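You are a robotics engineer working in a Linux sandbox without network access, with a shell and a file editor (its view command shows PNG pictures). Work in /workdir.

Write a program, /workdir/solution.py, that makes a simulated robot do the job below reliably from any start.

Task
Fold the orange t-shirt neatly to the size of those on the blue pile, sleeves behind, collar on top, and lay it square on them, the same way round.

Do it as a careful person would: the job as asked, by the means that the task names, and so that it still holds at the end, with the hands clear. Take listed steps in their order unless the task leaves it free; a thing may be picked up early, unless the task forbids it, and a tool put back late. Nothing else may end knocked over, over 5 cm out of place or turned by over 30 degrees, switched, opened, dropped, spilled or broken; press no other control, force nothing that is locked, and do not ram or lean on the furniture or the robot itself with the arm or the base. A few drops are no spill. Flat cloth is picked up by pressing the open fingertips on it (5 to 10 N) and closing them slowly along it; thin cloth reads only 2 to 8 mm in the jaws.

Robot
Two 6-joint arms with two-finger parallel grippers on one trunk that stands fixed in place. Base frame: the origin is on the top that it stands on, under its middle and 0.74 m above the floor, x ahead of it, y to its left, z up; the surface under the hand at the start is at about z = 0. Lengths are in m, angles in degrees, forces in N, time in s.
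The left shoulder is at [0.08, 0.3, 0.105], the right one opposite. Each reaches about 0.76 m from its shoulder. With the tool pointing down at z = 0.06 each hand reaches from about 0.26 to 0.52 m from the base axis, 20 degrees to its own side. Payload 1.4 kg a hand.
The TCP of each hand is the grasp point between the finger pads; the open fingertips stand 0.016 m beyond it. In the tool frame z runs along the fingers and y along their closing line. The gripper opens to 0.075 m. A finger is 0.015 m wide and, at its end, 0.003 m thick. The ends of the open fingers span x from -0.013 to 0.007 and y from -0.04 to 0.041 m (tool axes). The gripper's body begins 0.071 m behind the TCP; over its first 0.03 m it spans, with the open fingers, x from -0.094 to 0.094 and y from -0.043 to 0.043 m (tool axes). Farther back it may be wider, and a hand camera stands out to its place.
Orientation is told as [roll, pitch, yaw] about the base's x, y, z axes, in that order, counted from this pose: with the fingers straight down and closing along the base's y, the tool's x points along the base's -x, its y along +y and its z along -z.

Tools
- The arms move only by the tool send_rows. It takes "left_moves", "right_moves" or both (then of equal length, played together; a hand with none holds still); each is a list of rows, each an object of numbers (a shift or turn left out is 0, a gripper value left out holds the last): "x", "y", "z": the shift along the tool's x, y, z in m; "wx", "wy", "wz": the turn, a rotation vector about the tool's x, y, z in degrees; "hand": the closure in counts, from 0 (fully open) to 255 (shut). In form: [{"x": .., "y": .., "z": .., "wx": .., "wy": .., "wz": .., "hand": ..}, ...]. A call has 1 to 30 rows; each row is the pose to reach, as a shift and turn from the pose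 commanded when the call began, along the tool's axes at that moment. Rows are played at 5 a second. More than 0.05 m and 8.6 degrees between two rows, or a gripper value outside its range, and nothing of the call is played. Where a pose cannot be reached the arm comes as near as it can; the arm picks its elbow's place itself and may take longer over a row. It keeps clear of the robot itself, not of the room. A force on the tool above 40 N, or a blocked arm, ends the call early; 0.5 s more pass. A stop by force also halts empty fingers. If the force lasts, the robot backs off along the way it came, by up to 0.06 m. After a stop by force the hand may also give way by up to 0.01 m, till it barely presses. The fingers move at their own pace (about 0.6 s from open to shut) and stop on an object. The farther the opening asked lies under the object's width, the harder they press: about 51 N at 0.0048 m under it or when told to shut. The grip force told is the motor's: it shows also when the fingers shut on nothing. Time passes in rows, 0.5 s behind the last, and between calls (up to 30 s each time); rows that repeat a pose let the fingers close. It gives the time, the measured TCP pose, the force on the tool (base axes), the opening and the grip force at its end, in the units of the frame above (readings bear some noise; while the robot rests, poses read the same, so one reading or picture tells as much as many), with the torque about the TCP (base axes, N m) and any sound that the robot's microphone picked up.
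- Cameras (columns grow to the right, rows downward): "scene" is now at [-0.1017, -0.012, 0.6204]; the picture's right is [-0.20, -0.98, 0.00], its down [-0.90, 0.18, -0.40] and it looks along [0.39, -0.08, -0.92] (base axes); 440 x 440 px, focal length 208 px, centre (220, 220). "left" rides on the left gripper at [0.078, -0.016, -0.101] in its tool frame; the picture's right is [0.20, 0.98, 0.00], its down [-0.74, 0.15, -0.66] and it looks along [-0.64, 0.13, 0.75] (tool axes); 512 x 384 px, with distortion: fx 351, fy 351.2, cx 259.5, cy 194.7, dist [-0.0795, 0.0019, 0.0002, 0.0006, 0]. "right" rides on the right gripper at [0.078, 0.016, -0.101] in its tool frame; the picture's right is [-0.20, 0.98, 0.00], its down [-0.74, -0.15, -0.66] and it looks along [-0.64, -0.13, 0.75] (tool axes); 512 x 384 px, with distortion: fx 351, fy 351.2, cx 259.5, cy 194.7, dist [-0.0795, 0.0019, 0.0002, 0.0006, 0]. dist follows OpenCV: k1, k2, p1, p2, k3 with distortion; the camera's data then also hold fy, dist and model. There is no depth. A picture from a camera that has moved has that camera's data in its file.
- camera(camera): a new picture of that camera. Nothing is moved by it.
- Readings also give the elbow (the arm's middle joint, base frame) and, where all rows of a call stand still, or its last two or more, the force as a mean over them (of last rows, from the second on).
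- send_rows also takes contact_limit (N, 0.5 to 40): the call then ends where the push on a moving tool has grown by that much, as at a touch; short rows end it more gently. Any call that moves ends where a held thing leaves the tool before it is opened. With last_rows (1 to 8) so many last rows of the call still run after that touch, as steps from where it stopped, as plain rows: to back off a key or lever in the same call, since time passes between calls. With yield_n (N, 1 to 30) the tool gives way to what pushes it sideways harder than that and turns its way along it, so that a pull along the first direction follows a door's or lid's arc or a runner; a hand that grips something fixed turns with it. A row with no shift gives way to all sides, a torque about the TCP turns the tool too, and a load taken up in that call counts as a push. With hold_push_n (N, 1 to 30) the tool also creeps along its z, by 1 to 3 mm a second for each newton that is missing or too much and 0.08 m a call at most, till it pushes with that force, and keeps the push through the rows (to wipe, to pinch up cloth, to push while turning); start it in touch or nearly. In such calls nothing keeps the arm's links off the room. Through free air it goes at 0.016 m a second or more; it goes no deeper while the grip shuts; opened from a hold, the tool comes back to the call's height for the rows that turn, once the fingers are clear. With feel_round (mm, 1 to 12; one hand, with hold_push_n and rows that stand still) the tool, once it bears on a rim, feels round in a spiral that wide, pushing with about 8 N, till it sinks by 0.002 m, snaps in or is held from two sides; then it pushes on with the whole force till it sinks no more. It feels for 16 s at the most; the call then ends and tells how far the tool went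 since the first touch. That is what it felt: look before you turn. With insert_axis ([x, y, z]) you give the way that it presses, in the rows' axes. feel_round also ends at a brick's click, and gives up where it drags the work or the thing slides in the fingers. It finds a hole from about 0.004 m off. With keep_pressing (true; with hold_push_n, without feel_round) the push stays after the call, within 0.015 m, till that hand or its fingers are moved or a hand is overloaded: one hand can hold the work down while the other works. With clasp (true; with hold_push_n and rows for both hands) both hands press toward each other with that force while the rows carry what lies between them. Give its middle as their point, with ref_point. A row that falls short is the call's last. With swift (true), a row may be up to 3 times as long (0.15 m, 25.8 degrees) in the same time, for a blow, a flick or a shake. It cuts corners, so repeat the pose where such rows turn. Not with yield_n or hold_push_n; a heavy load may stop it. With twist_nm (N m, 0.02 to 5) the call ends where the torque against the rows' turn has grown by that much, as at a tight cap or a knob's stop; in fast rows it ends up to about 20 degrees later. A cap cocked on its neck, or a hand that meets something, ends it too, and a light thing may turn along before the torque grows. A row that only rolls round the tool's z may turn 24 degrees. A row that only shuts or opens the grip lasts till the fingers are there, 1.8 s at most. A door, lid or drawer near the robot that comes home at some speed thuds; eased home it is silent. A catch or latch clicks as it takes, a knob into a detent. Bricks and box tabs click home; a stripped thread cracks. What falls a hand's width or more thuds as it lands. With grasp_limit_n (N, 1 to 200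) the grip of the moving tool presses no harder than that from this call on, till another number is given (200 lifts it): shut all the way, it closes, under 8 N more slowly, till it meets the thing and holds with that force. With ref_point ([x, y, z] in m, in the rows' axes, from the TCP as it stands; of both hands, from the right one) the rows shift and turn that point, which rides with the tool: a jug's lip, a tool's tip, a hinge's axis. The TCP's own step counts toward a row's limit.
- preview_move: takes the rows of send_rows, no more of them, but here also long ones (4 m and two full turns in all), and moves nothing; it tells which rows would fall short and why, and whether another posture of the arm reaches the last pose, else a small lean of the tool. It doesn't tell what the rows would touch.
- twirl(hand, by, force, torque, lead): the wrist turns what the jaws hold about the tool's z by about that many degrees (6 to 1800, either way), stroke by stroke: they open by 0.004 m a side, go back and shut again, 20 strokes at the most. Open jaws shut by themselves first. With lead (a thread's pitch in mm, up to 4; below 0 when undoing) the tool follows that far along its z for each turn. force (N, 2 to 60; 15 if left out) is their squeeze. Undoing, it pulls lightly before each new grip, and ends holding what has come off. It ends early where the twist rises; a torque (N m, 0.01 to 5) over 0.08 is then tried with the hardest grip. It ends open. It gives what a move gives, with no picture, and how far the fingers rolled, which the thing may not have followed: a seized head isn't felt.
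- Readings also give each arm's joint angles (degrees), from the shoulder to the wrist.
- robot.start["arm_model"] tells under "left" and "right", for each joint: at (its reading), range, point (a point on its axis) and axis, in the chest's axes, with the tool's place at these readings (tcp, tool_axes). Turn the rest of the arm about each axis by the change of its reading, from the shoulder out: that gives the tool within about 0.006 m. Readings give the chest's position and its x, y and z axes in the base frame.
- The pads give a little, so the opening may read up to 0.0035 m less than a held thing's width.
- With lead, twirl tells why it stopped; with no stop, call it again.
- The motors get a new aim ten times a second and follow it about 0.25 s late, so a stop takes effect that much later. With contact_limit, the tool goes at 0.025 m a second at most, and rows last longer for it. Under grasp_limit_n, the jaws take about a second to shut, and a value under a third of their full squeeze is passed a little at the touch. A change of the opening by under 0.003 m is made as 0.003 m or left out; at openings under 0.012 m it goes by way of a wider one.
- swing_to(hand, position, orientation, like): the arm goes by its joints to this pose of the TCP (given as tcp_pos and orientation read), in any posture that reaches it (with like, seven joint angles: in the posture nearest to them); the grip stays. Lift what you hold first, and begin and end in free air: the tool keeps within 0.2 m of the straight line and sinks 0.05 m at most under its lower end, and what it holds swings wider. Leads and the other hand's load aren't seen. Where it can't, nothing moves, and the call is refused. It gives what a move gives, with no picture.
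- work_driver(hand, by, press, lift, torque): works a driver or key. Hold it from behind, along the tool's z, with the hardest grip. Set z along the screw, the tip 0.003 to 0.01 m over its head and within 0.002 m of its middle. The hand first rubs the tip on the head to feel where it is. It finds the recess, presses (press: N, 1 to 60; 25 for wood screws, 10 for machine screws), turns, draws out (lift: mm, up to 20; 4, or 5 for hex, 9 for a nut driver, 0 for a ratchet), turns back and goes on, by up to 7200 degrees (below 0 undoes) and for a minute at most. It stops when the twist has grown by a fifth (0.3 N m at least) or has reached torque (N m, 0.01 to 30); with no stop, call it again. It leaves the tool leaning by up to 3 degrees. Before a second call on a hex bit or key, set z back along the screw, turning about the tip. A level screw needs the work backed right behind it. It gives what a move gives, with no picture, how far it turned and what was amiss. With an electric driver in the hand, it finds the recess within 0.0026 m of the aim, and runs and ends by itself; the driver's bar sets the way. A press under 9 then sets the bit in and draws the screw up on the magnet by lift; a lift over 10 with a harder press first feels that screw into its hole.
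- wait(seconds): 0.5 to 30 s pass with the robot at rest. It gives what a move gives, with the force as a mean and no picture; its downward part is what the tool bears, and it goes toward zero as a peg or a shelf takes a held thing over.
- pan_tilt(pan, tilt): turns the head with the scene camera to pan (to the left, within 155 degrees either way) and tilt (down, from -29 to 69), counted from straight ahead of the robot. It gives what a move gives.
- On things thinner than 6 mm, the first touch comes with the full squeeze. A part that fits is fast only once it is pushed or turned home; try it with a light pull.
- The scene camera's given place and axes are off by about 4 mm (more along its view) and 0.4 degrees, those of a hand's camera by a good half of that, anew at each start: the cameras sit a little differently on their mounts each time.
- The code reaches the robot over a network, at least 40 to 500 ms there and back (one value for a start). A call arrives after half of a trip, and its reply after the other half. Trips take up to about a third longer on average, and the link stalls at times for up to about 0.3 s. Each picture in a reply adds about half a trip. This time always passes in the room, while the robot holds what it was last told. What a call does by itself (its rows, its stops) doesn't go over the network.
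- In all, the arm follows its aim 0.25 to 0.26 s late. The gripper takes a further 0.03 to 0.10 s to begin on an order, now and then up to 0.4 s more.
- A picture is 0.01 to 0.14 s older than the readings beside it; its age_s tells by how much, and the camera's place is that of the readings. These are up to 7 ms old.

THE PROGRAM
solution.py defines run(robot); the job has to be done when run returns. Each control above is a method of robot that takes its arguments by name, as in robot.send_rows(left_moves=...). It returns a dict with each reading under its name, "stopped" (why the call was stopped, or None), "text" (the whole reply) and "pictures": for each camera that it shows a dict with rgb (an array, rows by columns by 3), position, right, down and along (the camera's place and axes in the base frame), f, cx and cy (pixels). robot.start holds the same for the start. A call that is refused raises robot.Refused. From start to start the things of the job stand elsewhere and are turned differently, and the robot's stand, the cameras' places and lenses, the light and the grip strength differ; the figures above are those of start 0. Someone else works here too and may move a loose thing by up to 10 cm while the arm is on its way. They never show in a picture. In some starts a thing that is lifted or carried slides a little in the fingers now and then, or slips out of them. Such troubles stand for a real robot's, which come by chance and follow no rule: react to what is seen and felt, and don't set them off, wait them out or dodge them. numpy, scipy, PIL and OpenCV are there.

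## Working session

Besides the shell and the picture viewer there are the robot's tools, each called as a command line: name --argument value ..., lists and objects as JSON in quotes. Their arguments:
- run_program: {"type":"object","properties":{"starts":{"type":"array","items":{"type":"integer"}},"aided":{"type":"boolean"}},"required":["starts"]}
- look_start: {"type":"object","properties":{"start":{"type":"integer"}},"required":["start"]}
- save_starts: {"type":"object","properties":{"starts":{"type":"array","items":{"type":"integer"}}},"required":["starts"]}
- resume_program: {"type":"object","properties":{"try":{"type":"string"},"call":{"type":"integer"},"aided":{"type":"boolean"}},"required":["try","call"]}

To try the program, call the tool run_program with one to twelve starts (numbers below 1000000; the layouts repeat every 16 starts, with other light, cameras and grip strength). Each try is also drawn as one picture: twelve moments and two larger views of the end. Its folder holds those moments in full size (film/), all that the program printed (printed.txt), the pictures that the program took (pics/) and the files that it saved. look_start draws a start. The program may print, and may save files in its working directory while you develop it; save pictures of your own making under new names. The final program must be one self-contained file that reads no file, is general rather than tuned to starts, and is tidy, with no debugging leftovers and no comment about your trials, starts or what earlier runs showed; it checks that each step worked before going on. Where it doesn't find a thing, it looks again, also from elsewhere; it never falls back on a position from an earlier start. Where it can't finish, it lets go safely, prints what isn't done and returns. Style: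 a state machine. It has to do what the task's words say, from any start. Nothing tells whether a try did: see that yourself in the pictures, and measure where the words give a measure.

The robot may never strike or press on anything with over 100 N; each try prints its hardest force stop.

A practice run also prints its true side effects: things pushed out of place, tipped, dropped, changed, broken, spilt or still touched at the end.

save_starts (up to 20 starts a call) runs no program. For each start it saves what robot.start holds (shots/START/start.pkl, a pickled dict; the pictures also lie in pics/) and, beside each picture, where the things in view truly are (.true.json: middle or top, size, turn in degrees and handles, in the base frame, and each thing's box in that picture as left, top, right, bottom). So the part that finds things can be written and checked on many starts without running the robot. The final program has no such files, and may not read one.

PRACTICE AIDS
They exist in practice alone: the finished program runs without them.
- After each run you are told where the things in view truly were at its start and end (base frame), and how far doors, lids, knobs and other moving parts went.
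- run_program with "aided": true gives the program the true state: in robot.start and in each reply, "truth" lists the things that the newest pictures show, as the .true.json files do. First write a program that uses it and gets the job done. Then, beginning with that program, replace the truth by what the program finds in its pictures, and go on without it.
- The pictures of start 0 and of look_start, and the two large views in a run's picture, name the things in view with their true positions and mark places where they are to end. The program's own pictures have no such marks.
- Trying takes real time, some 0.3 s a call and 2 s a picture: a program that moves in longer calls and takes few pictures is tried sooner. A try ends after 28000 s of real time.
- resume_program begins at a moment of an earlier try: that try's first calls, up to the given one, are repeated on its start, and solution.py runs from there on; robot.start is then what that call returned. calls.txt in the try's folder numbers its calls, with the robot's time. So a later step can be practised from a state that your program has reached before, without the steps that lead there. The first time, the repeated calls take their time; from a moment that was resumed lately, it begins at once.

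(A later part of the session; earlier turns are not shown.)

View /tmp/a.png

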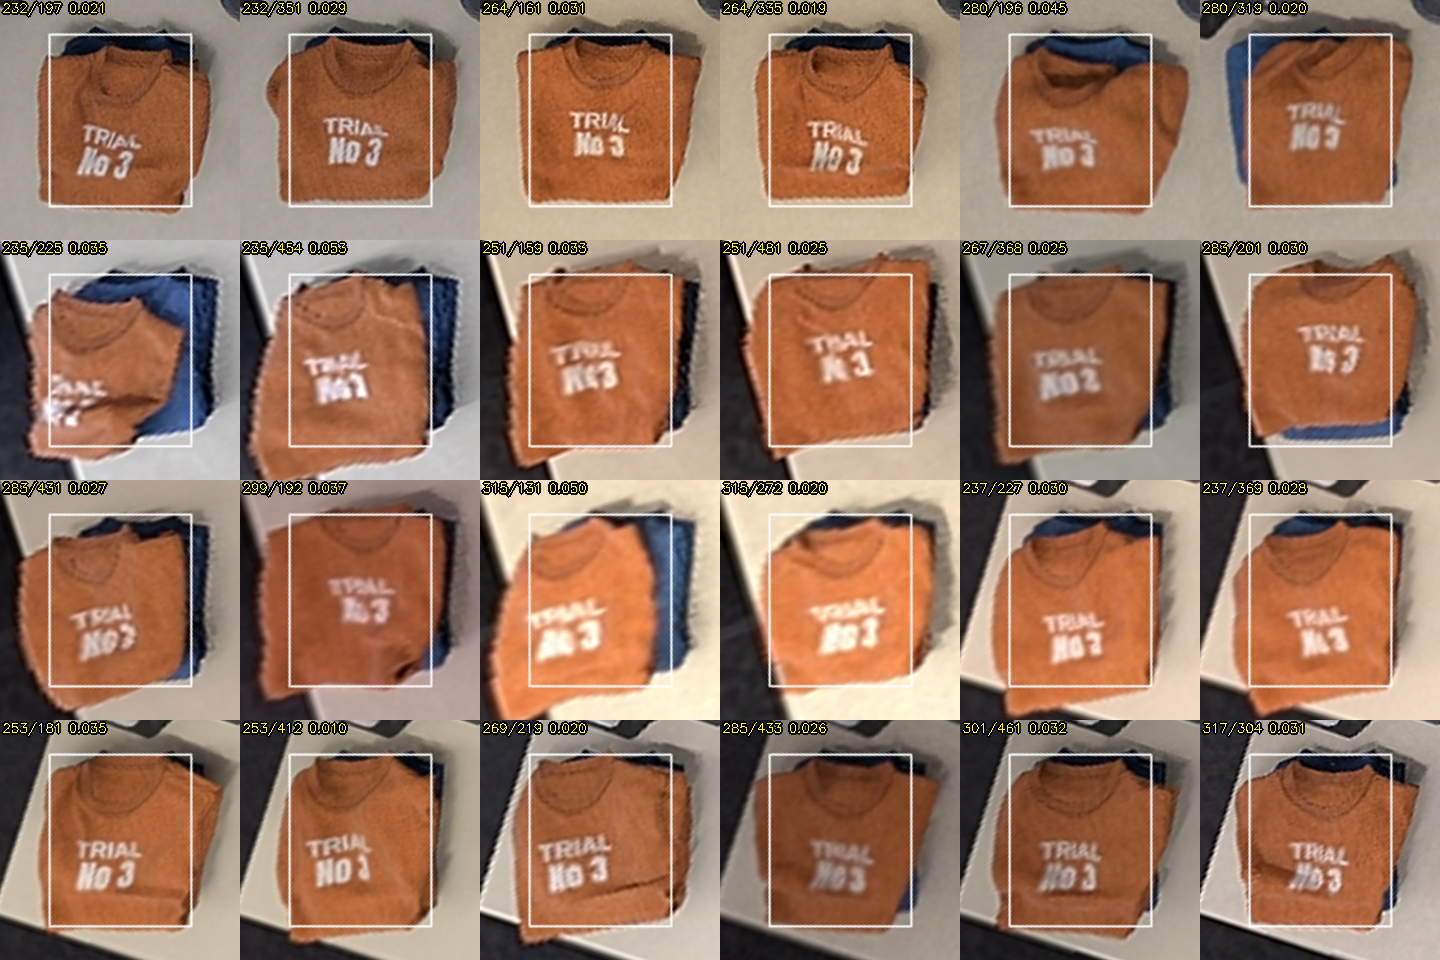

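```bash
cd /workdir && for r in 109_start249 110_start296; do echo == $r; grep -h "STRIP\|no way\|TROUBLE\|crossing" runs/$r/log.txt | cut -c1-150 | awk '{k=$3 $4; if (k=="noway") {$1="";$2="";$5="";$6="";$7=""; c[$0]++} else {for (x in c) print "    " c[x] x; delete c; print}}' | head -40; done; for r in 109_start248 110_start317; do echo == $r; grep -h "PACKET\|no carry\|TROUBLE\|CARRY" runs/$r/log.txt | cut -c1-170 | awk '{k=$3 $4; if (k=="nocarry") {n++; if (n<4) print} else {n=0; print}}' | head -30; done; grep -h "FOLD1" runs/1{08,09,10}_*/log.txt | wc -l
```

```text
== 109_start249
#25 t68 TROUBLE a move ended early: stopped in row 10 (right hand): the held thing left the tool; the commanded pose is now the measured one
#138 t260 STRIP [0.27 0.21] -104.0 0.420 x 0.169 fill 0.99 over 0.009
#138 t260 crossing cost 1.8 advance 0.19 room 0.031 (-1, 1) tilts [35, 9, 34, 16] rolls [39, -74] q6 [-31, 16, -39, 105]
#149 t279 TROUBLE a move ended early: stopped in row 10 (left hand): the held thing left the tool; the commanded pose is now the measured one
#155 t286 STRIP [0.269 0.087] -101.0 0.414 x 0.173 fill 0.99 over 0.011
    18  no way    the right hand cannot pinch at [ 0.3 -0.07]
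#155 t286 TROUBLE the hands cannot fold the strip where it lies
#158 t289 STRIP [0.269 0.087] -101.0 0.414 x 0.173 fill 0.99 over 0.011
    18  no way    the right hand cannot pinch at [ 0.3 -0.07]
#158 t289 TROUBLE the hands cannot fold the strip where it lies
#229 t411 TROUBLE a move ended early: stopped in row 19 (left hand): the held thing left the tool; the commanded pose is now the measured one
#306 t542 STRIP [0.281 0.209] -103.0 0.424 x 0.176 fill 1.00 over 0.011
#306 t542 crossing cost 1.7 advance 0.19 room 0.032 (-1, 1) tilts [35, 10, 35, 17] rolls [50, -74] q6 [-42, 23, -41, 112]
== 110_start296
#114 t213 TROUBLE a move ended early: stopped in row 7 (left hand): the held thing left the tool; the commanded pose is now the measured one
#216 t375 STRIP [0.276 0.238] -108.0 0.426 x 0.170 fill 0.99 over 0.010
    18  no way    the hands would be in each other's way
#216 t375 TROUBLE the hands cannot fold the strip where it lies
#219 t378 STRIP [0.276 0.238] -108.0 0.425 x 0.171 fill 0.99 over 0.011
#219 t378 crossing cost 3.0 advance 0.13 room 0.022 (-1, 1) tilts [11, 9, 18, 26] rolls [86, -37] q6 [113, 75, 74, 113]
#431 t752 STRIP [0.274 0.229] -112.0 0.424 x 0.173 fill 0.98 over 0.010
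    18  no way    the hands would be in each other's way
#431 t752 TROUBLE the hands cannot fold the strip where it lies
#434 t755 STRIP [0.274 0.229] -112.0 0.424 x 0.173 fill 0.99 over 0.010
    18  no way    the hands would be in each other's way
#434 t755 TROUBLE the hands cannot fold the strip where it lies
#437 t758 STRIP [0.274 0.229] -112.0 0.423 x 0.173 fill 0.99 over 0.010
    18  no way    the hands would be in each other's way
#437 t758 TROUBLE the hands cannot fold the strip where it lies
== 109_start248
#19 t44 TROUBLE a move ended early: stopped in row 18 (right hand): the held thing left the tool; the commanded pose is now the measured one
#147 t244 PACKET 0.215 x 0.179 fill 0.99 over 0.012 print True miss 0.468 off [0.163 0.244] turn -108
#147 t244 no carry left [0.28 0.18] -26.0 [0.245 0.22  0.005 0.02 ] the hands cannot carry the shirt from there
#147 t244 no carry left [0.32 0.18] -26.0 [0.245 0.22  0.005 0.02 ] the hands cannot carry the shirt from there
#147 t244 no carry left [0.28 0.18] -26.0 [0.245 0.19  0.005 0.02 ] the hands cannot carry the shirt from there
#147 t244 TROUBLE the hands cannot carry the shirt to the pile
#150 t276 PACKET 0.215 x 0.179 fill 0.99 over 0.012 print True miss 0.467 off [0.163 0.243] turn -108
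#150 t276 no carry left [0.28 0.18] -26.0 [0.245 0.22  0.005 0.02 ] the hands cannot carry the shirt from there
#150 t276 no carry left [0.32 0.18] -26.0 [0.245 0.22  0.005 0.02 ] the hands cannot carry the shirt from there
#150 t276 no carry left [0.28 0.18] -26.0 [0.245 0.19  0.005 0.02 ] the hands cannot carry the shirt from there
#150 t276 TROUBLE the hands cannot carry the shirt to the pile
#153 t308 PACKET 0.215 x 0.179 fill 0.99 over 0.012 print True miss 0.468 off [0.163 0.243] turn -108
#153 t308 no carry left [0.28 0.18] -26.0 [0.245 0.22  0.005 0.02 ] the hands cannot carry the shirt from there
#153 t308 no carry left [0.32 0.18] -26.0 [0.245 0.22  0.005 0.02 ] the hands cannot carry the shirt from there
#153 t308 no carry left [0.28 0.18] -26.0 [0.245 0.19  0.005 0.02 ] the hands cannot carry the shirt from there
#153 t308 TROUBLE the hands cannot carry the shirt to the pile
#342 t656 PACKET 0.220 x 0.184 fill 0.98 over 0.008 print True miss 0.486 off [0.153 0.257] turn -110
#342 t656 no carry left [0.28 0.18] -26.0 [0.245 0.22  0.005 0.02 ] the hands cannot carry the shirt from there
#342 t656 no carry left [0.32 0.16] -36.0 [0.245 0.22  0.005 0.02 ] the hands cannot carry the shirt from there
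#342 t656 no carry left [0.28 0.18] -26.0 [0.245 0.19  0.005 0.02 ] the hands cannot carry the shirt from there
#342 t656 TROUBLE the hands cannot carry the shirt to the pile
#345 t688 PACKET 0.220 x 0.184 fill 0.98 over 0.008 print True miss 0.486 off [0.153 0.257] turn -110
#345 t688 no carry left [0.28 0.18] -26.0 [0.245 0.22  0.005 0.02 ] the hands cannot carry the shirt from there
#345 t688 no carry left [0.32 0.16] -36.0 [0.245 0.22  0.005 0.02 ] the hands cannot carry the shirt from there
#345 t688 no carry left [0.28 0.18] -26.0 [0.245 0.19  0.005 0.02 ] the hands cannot carry the shirt from there
#345 t688 TROUBLE the hands cannot carry the shirt to the pile
#348 t720 PACKET 0.220 x 0.184 fill 0.98 over 0.010 print True miss 0.487 off [0.153 0.257] turn -110
#348 t720 no carry left [0.28 0.18] -26.0 [0.245 0.22  0.005 0.02 ] the hands cannot carry the shirt from there
#348 t720 no carry left [0.32 0.16] -36.0 [0.245 0.22  0.005 0.02 ] the hands cannot carry the shirt from there
#348 t720 no carry left [0.28 0.18] -26.0 [0.245 0.19  0.005 0.02 ] the hands cannot carry the shirt from there
== 110_start317
#122 t224 PACKET 0.218 x 0.153 fill 0.97 over 0.015 print True miss 0.593 off [0.08  0.365] turn -130
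#122 t224 no carry left [0.16 0.06] -82.0 [0.1   0.22  0.005 0.15 ] the hands cannot carry the shirt from there
#122 t224 no carry left [0.18 0.02] -82.0 [0.1   0.22  0.005 0.15 ] the hands cannot carry the shirt from there
#122 t224 no carry left [0.24 0.06] -22.0 [0.245 0.22  0.005 0.02 ] the hands cannot carry the shirt from there
#122 t224 TROUBLE the hands cannot carry the shirt to the pile
#125 t257 PACKET 0.218 x 0.153 fill 0.97 over 0.015 print True miss 0.593 off [0.08  0.366] turn -130
#125 t257 no carry left [0.16 0.06] -82.0 [0.1   0.22  0.005 0.15 ] the hands cannot carry the shirt from there
#125 t257 no carry left [0.18 0.02] -82.0 [0.1   0.22  0.005 0.15 ] the hands cannot carry the shirt from there
#125 t257 no carry left [0.24 0.06] -22.0 [0.245 0.22  0.005 0.02 ] the hands cannot carry the shirt from there
#125 t257 TROUBLE the hands cannot carry the shirt to the pile
#128 t290 PACKET 0.218 x 0.152 fill 0.97 over 0.015 print True miss 0.593 off [0.08  0.366] turn -130
#128 t290 no carry left [0.16 0.06] -82.0 [0.1   0.22  0.005 0.15 ] the hands cannot carry the shirt from there
#128 t290 no carry left [0.18 0.02] -82.0 [0.1   0.22  0.005 0.15 ] the hands cannot carry the shirt from there
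#128 t290 no carry left [0.24 0.06] -22.0 [0.245 0.22  0.005 0.02 ] the hands cannot carry the shirt from there
#128 t290 TROUBLE the hands cannot carry the shirt to the pile
#282 t592 PACKET 0.218 x 0.167 fill 0.98 over 0.013 print True miss 0.590 off [0.098 0.358] turn -125
#282 t592 no carry left [0.18 0.04] -82.0 [0.1   0.22  0.005 0.15 ] the hands cannot carry the shirt from there
#282 t592 no carry left [0.18 0.  ] -82.0 [0.1   0.22  0.005 0.15 ] the hands cannot carry the shirt from there
#282 t592 no carry left [0.26 0.06] -22.0 [0.245 0.22  0.005 0.02 ] the hands cannot carry the shirt from there
#282 t592 CARRY left [0.24 0.02] -22.0 z [0.245 0.22  0.005 0.02 ] cost 6.3 (carry 6.2, as is 27.0) tilts [40, 13] tries 3
#287 t613 PACKET 0.213 x 0.165 fill 0.98 over 0.013 print True miss 0.403 off [0.063 0.309] turn -38
#287 t613 CARRY 0 [0.239 0.018] -19.0 z [0.245 0.22  0.005 0.02 ] cost 4.4 (carry 4.4, as is 4.4) tilts [40, 13] tries 0
#304 t652 PACKET 0.209 x 0.214 fill 0.93 over 0.011 print True miss 0.031 off [0.004 0.002] turn -8
70
```

```bash
cd /workdir && cat > dev/fold1.py <<'E'
import glob,re,sys
for d in sorted(sum([glob.glob('/workdir/runs/%s_*'%r) for r in sys.argv[1:]],[])):
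    L=open(d+'/log.txt').read().split('\n'); st=int(d.split('start')[1])
    for i,l in enumerate(L):
        if ' FOLD1 ' in l:
            nx=[x for x in L[i+1:] if ' STATE ' in x][:1]; nx=nx[0].split()[-1] if nx else ''
            out=''
            if nx!='assess':
                for x in L[i+1:]:
                    if ' STATE assess' in x: out+=' ->assess'; break
                    if ' STRIP ' in x: out+=' S '+x.split('] ')[1].split(' ',1)[1]
                    if ' PACKET ' in x: out+=' P '+' '.join(x.split()[3:10]); break
            print('L%-2d'%(st%16),st,l.split()[0],' '.join(l.split()[3:]),nx[:6],out)
E
python3 dev/fold1.py 108 109 110
```

```text
L0  224 #115 fit 0.77 edge [0.108 0.061] sleeve -0.222 0.093 hem -0.148 0.419 assess 
L0  224 #281 fit 0.49 edge [0.165 0.158] sleeve -0.104 0.154 hem -0.026 0.432 assess 
L1  225 #100 fit 0.84 edge [0.088 0.101] sleeve -0.236 0.129 hem -0.159 0.432 fold_a  S 0.424 x 0.172 fill 0.99 over 0.010 P 0.226 x 0.181 fill 0.98 over 0.011
L4  228 #88 fit 0.71 edge [0.063 0.074] sleeve -0.231 0.138 hem -0.156 0.416 assess 
L4  228 #120 fit 0.60 edge [0.077 0.097] sleeve -0.199 0.169 hem -0.159 0.426 assess 
L4  228 #178 fit 0.88 edge [0.072 0.079] sleeve -0.240 0.126 hem -0.159 0.422 fold_a  S 0.420 x 0.172 fill 1.00 over 0.011 P 0.222 x 0.191 fill 0.98 over 0.009
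L6  230 #117 fit 0.87 edge [0.08 0.088] sleeve -0.245 0.112 hem -0.161 0.424 fold_a  S 0.418 x 0.178 fill 0.99 over 0.010 P 0.240 x 0.179 fill 0.99 over 0.009
L7  231 #76 fit 0.80 edge [0.083 0.097] sleeve -0.247 0.107 hem -0.158 0.421 fold_a  S 0.426 x 0.182 fill 0.99 over 0.012 P 0.229 x 0.182 fill 0.99 over 0.008
L8  232 #114 fit 0.88 edge [0.088 0.123] sleeve -0.241 0.122 hem -0.161 0.426 assess 
L8  232 #148 fit 0.78 edge [0.084 0.099] sleeve -0.237 0.123 hem -0.164 0.425 fold_a  S 0.427 x 0.183 fill 0.99 over 0.011 P 0.223 x 0.192 fill 0.99 over 0.012
L8  232 #305 fit 0.81 edge [0.086 0.095] sleeve -0.243 0.108 hem -0.160 0.433 fold_a  S 0.432 x 0.183 fill 0.99 over 0.009 P 0.221 x 0.191 fill 0.97 over 0.016
L10 234 #130 fit 0.84 edge [0.083 0.094] sleeve -0.245 0.120 hem -0.160 0.429 fold_a  S 0.430 x 0.176 fill 0.99 over 0.008 P 0.216 x 0.193 fill 0.97 over 0.012
L11 235 #101 fit 0.71 edge [0.079 0.089] sleeve -0.241 0.103 hem -0.161 0.427 assess 
L11 235 #177 fit 0.86 edge [0.094 0.08 ] sleeve -0.247 0.110 hem -0.158 0.429 fold_a  S 0.427 x 0.173 fill 0.99 over 0.012 P 0.235 x 0.176 fill 0.98 over 0.010
L11 235 #408 fit 0.89 edge [0.099 0.098] sleeve -0.242 0.114 hem -0.155 0.433 fold_a  S 0.426 x 0.186 fill 0.99 over 0.011 P 0.237 x 0.185 fill 0.95 over 0.009
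L12 236 #84 fit 0.82 edge [0.079 0.082] sleeve -0.243 0.111 hem -0.162 0.421 fold_a  S 0.422 x 0.179 fill 0.99 over 0.010 S 0.415 x 0.180 fill 0.99 over 0.013 P 0.231 x 0.182 fill 0.98 over 0.009
L13 237 #179 fit 0.83 edge [0.087 0.096] sleeve -0.243 0.108 hem -0.168 0.438 fold_a  S 0.430 x 0.181 fill 0.99 over 0.010 P 0.230 x 0.182 fill 0.99 over 0.009
L13 237 #322 fit 0.80 edge [0.094 0.08 ] sleeve -0.255 0.102 hem -0.163 0.422 fold_a  S 0.430 x 0.178 fill 0.99 over 0.012 P 0.229 x 0.182 fill 0.99 over 0.007
L14 238 #66 fit 0.75 edge [0.082 0.079] sleeve -0.246 0.099 hem -0.160 0.428 fold_a  S 0.430 x 0.172 fill 0.99 over 0.012 P 0.233 x 0.169 fill 0.98 over 0.010
L15 239 #93 fit 0.87 edge [0.086 0.089] sleeve -0.242 0.115 hem -0.155 0.425 fold_a  S 0.426 x 0.184 fill 1.00 over 0.011 P 0.217 x 0.190 fill 0.99 over 0.012
L0  240 #111 fit 0.70 edge [0.096 0.054] sleeve -0.248 0.115 hem -0.142 0.407 assess 
L0  240 #322 fit 0.79 edge [0.066 0.062] sleeve -0.239 0.096 hem -0.154 0.425 fold_a  S 0.416 x 0.167 fill 0.98 over 0.011 P 0.220 x 0.167 fill 0.97 over 0.008
L2  242 #123 fit 0.70 edge [0.083 0.059] sleeve -0.249 0.109 hem -0.167 0.363 assess 
L2  242 #201 fit 0.81 edge [0.083 0.094] sleeve -0.246 0.107 hem -0.159 0.424 recove  S 0.419 x 0.173 fill 0.98 over 0.010 P 0.225 x 0.181 fill 0.96 over 0.012
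L2  242 #217 fit 0.83 edge [0.087 0.095] sleeve -0.246 0.109 hem -0.157 0.423 fold_a  S 0.419 x 0.173 fill 0.98 over 0.010 P 0.225 x 0.181 fill 0.96 over 0.012
L3  243 #67 fit 0.82 edge [0.077 0.088] sleeve -0.245 0.120 hem -0.165 0.425 fold_a  S 0.418 x 0.180 fill 0.98 over 0.010 P 0.217 x 0.182 fill 1.00 over 0.010
L8  248 #118 fit 0.82 edge [0.085 0.096] sleeve -0.246 0.105 hem -0.162 0.425 fold_a  S 0.428 x 0.181 fill 1.00 over 0.010 P 0.215 x 0.179 fill 0.99 over 0.012
L8  248 #317 fit 0.81 edge [0.077 0.09 ] sleeve -0.240 0.112 hem -0.159 0.429 fold_a  S 0.430 x 0.181 fill 0.99 over 0.013 P 0.220 x 0.184 fill 0.98 over 0.008
L9  249 #128 fit 0.80 edge [0.076 0.075] sleeve -0.245 0.106 hem -0.157 0.426 fold_a  S 0.420 x 0.169 fill 0.99 over 0.009 S 0.414 x 0.173 fill 0.99 over 0.011 S 0.414 x 0.173 fill 0.99 over 0.011 ->assess
L9  249 #296 fit 0.83 edge [0.099 0.083] sleeve -0.247 0.108 hem -0.157 0.423 fold_a  S 0.424 x 0.176 fill 1.00 over 0.011 P 0.222 x 0.177 fill 0.98 over 0.011
L11 251 #117 fit 0.84 edge [0.092 0.075] sleeve -0.243 0.109 hem -0.158 0.427 fold_a  S 0.428 x 0.172 fill 0.99 over 0.014 P 0.239 x 0.172 fill 0.97 over 0.010
L11 251 #443 fit 0.89 edge [0.079 0.082] sleeve -0.245 0.110 hem -0.156 0.424 fold_a  S 0.427 x 0.173 fill 0.99 over 0.012 P 0.236 x 0.180 fill 0.94 over 0.012
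L13 253 #138 fit 0.78 edge [0.074 0.08 ] sleeve -0.235 0.135 hem -0.161 0.419 fold_a  S 0.421 x 0.169 fill 0.99 over 0.008 P 0.230 x 0.178 fill 0.98 over 0.008
L13 253 #365 fit 0.81 edge [0.067 0.072] sleeve -0.238 0.119 hem -0.157 0.427 fold_a  S 0.417 x 0.163 fill 0.98 over 0.012 P 0.236 x 0.168 fill 0.99 over 0.009
L15 255 #100 fit 0.85 edge [0.078 0.079] sleeve -0.241 0.114 hem -0.159 0.427 fold_a  S 0.424 x 0.178 fill 0.99 over 0.009 P 0.216 x 0.176 fill 1.00 over 0.009
L8  264 #115 fit 0.82 edge [0.089 0.082] sleeve -0.243 0.107 hem -0.154 0.425 fold_a  S 0.428 x 0.182 fill 0.99 over 0.009 P 0.219 x 0.186 fill 0.99 over 0.011
L8  264 #286 fit 0.80 edge [0.083 0.096] sleeve -0.238 0.121 hem -0.162 0.424 fold_a  S 0.427 x 0.177 fill 0.99 over 0.011 P 0.217 x 0.187 fill 0.99 over 0.009
L11 267 #314 fit 0.88 edge [0.089 0.077] sleeve -0.241 0.111 hem -0.160 0.426 fold_a  S 0.421 x 0.168 fill 1.00 over 0.012 P 0.231 x 0.173 fill 0.99 over 0.010
L13 269 #166 fit 0.84 edge [0.074 0.102] sleeve -0.240 0.112 hem -0.165 0.436 fold_a  S 0.424 x 0.187 fill 0.98 over 0.012 P 0.230 x 0.193 fill 0.97 over 0.010
L0  272 #92 fit 0.52 edge [0.068 0.011] sleeve -0.237 0.131 hem -0.157 0.374 assess 
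L0  272 #339 fit 0.79 edge [0.062 0.06 ] sleeve -0.244 0.101 hem -0.139 0.418 assess 
L0  272 #368 fit 0.87 edge [0.093 0.08 ] sleeve -0.242 0.101 hem -0.159 0.433 fold_a  S 0.424 x 0.150 fill 0.98 over 0.010 ->assess
L5  277 #100 fit 0.75 edge [0.08 0.089] sleeve -0.233 0.135 hem -0.160 0.426 assess 
L5  277 #133 fit 0.69 edge [0.067 0.087] sleeve -0.227 0.145 hem -0.159 0.421 assess 
L5  277 #237 fit 0.74 edge [0.068 0.078] sleeve -0.230 0.143 hem -0.153 0.421 assess 
L5  277 #371 fit 0.78 edge [0.08 0.082] sleeve -0.238 0.135 hem -0.161 0.419 assess 
L5  277 #404 fit 0.74 edge [0.071 0.077] sleeve -0.225 0.150 hem -0.154 0.421 assess 
L8  280 #146 fit 0.79 edge [0.061 0.086] sleeve -0.240 0.120 hem -0.159 0.424 fold_a  S 0.422 x 0.166 fill 0.98 over 0.013 P 0.228 x 0.182 fill 0.97 over 0.010
L8  280 #236 fit 0.83 edge [0.048 0.065] sleeve -0.244 0.109 hem -0.158 0.427 assess 
L8  280 #269 fit 0.84 edge [0.079 0.087] sleeve -0.236 0.123 hem -0.160 0.422 fold_a  S 0.420 x 0.167 fill 0.99 over 0.008 P 0.241 x 0.172 fill 0.97 over 0.012
L11 283 #159 fit 0.79 edge [0.068 0.083] sleeve -0.242 0.103 hem -0.152 0.425 fold_a  S 0.416 x 0.177 fill 0.99 over 0.014 P 0.227 x 0.181 fill 0.97 over 0.010
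L11 283 #378 fit 0.76 edge [0.071 0.085] sleeve -0.238 0.111 hem -0.156 0.420 fold_a  S 0.417 x 0.174 fill 0.99 over 0.010 P 0.232 x 0.183 fill 0.95 over 0.012
L13 285 #146 fit 0.83 edge [0.083 0.057] sleeve -0.239 0.113 hem -0.155 0.428 fold_a  S 0.414 x 0.155 fill 0.98 over 0.010 P 0.217 x 0.164 fill 0.99 over 0.006
L13 285 #371 fit 0.82 edge [0.088 0.081] sleeve -0.257 0.107 hem -0.158 0.428 fold_a  S 0.427 x 0.163 fill 1.00 over 0.010 S 0.423 x 0.163 fill 0.99 over 0.009 P 0.223 x 0.169 fill 0.98 over 0.009
L15 287 #96 fit 0.82 edge [0.076 0.084] sleeve -0.242 0.111 hem -0.162 0.429 fold_a  S 0.427 x 0.171 fill 0.99 over 0.010 P 0.218 x 0.181 fill 1.00 over 0.008
L8  296 #206 fit 0.82 edge [0.084 0.061] sleeve -0.240 0.108 hem -0.158 0.428 fold_a  S 0.426 x 0.170 fill 0.99 over 0.010 S 0.425 x 0.171 fill 0.99 over 0.011 P 0.242 x 0.185 fill 0.94 over 0.013
L8  296 #421 fit 0.83 edge [0.09 0.091] sleeve -0.242 0.126 hem -0.167 0.418 fold_a  S 0.424 x 0.173 fill 0.98 over 0.010 S 0.424 x 0.173 fill 0.99 over 0.010 S 0.423 x 0.173 fill 0.99 over 0.010 ->assess
L11 299 #150 fit 0.79 edge [0.072 0.098] sleeve -0.239 0.121 hem -0.157 0.426 fold_a  S 0.407 x 0.180 fill 0.99 over 0.013 P 0.234 x 0.175 fill 0.96 over 0.009
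L11 299 #363 fit 0.72 edge [0.082 0.072] sleeve -0.236 0.118 hem -0.161 0.419 assess 
L13 301 #413 fit 0.81 edge [0.063 0.085] sleeve -0.246 0.110 hem -0.150 0.432 fold_a  S 0.422 x 0.160 fill 0.98 over 0.014 P 0.234 x 0.166 fill 0.99 over 0.012
L8  312 #87 fit 0.70 edge [0.05 0.084] sleeve -0.237 0.137 hem -0.159 0.408 assess 
L8  312 #122 fit 0.78 edge [0.082 0.084] sleeve -0.238 0.133 hem -0.160 0.426 assess 
L8  312 #155 fit 0.66 edge [0.071 0.086] sleeve -0.206 0.170 hem -0.161 0.422 assess 
L8  312 #375 fit 0.79 edge [0.069 0.09 ] sleeve -0.240 0.127 hem -0.163 0.428 recove  ->assess
L8  312 #394 fit 0.75 edge [0.072 0.094] sleeve -0.228 0.143 hem -0.159 0.423 assess 
L8  312 #426 fit 0.69 edge [0.068 0.09 ] sleeve -0.225 0.146 hem -0.159 0.426 assess 
L11 315 #94 fit 0.83 edge [0.095 0.078] sleeve -0.243 0.112 hem -0.161 0.428 fold_a  S 0.426 x 0.169 fill 0.99 over 0.013 P 0.231 x 0.173 fill 0.99 over 0.012
L11 315 #229 fit 0.87 edge [0.081 0.083] sleeve -0.245 0.100 hem -0.156 0.424 fold_a  S 0.422 x 0.170 fill 1.00 over 0.012 P 0.216 x 0.178 fill 0.98 over 0.010
L13 317 #97 fit 0.84 edge [0.072 0.08 ] sleeve -0.245 0.114 hem -0.164 0.428 fold_a  S 0.423 x 0.154 fill 0.99 over 0.010 P 0.218 x 0.153 fill 0.97 over 0.015
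L13 317 #257 fit 0.88 edge [0.081 0.082] sleeve -0.240 0.109 hem -0.158 0.431 fold_a  S 0.423 x 0.161 fill 1.00 over 0.010 P 0.218 x 0.167 fill 0.98 over 0.013
```

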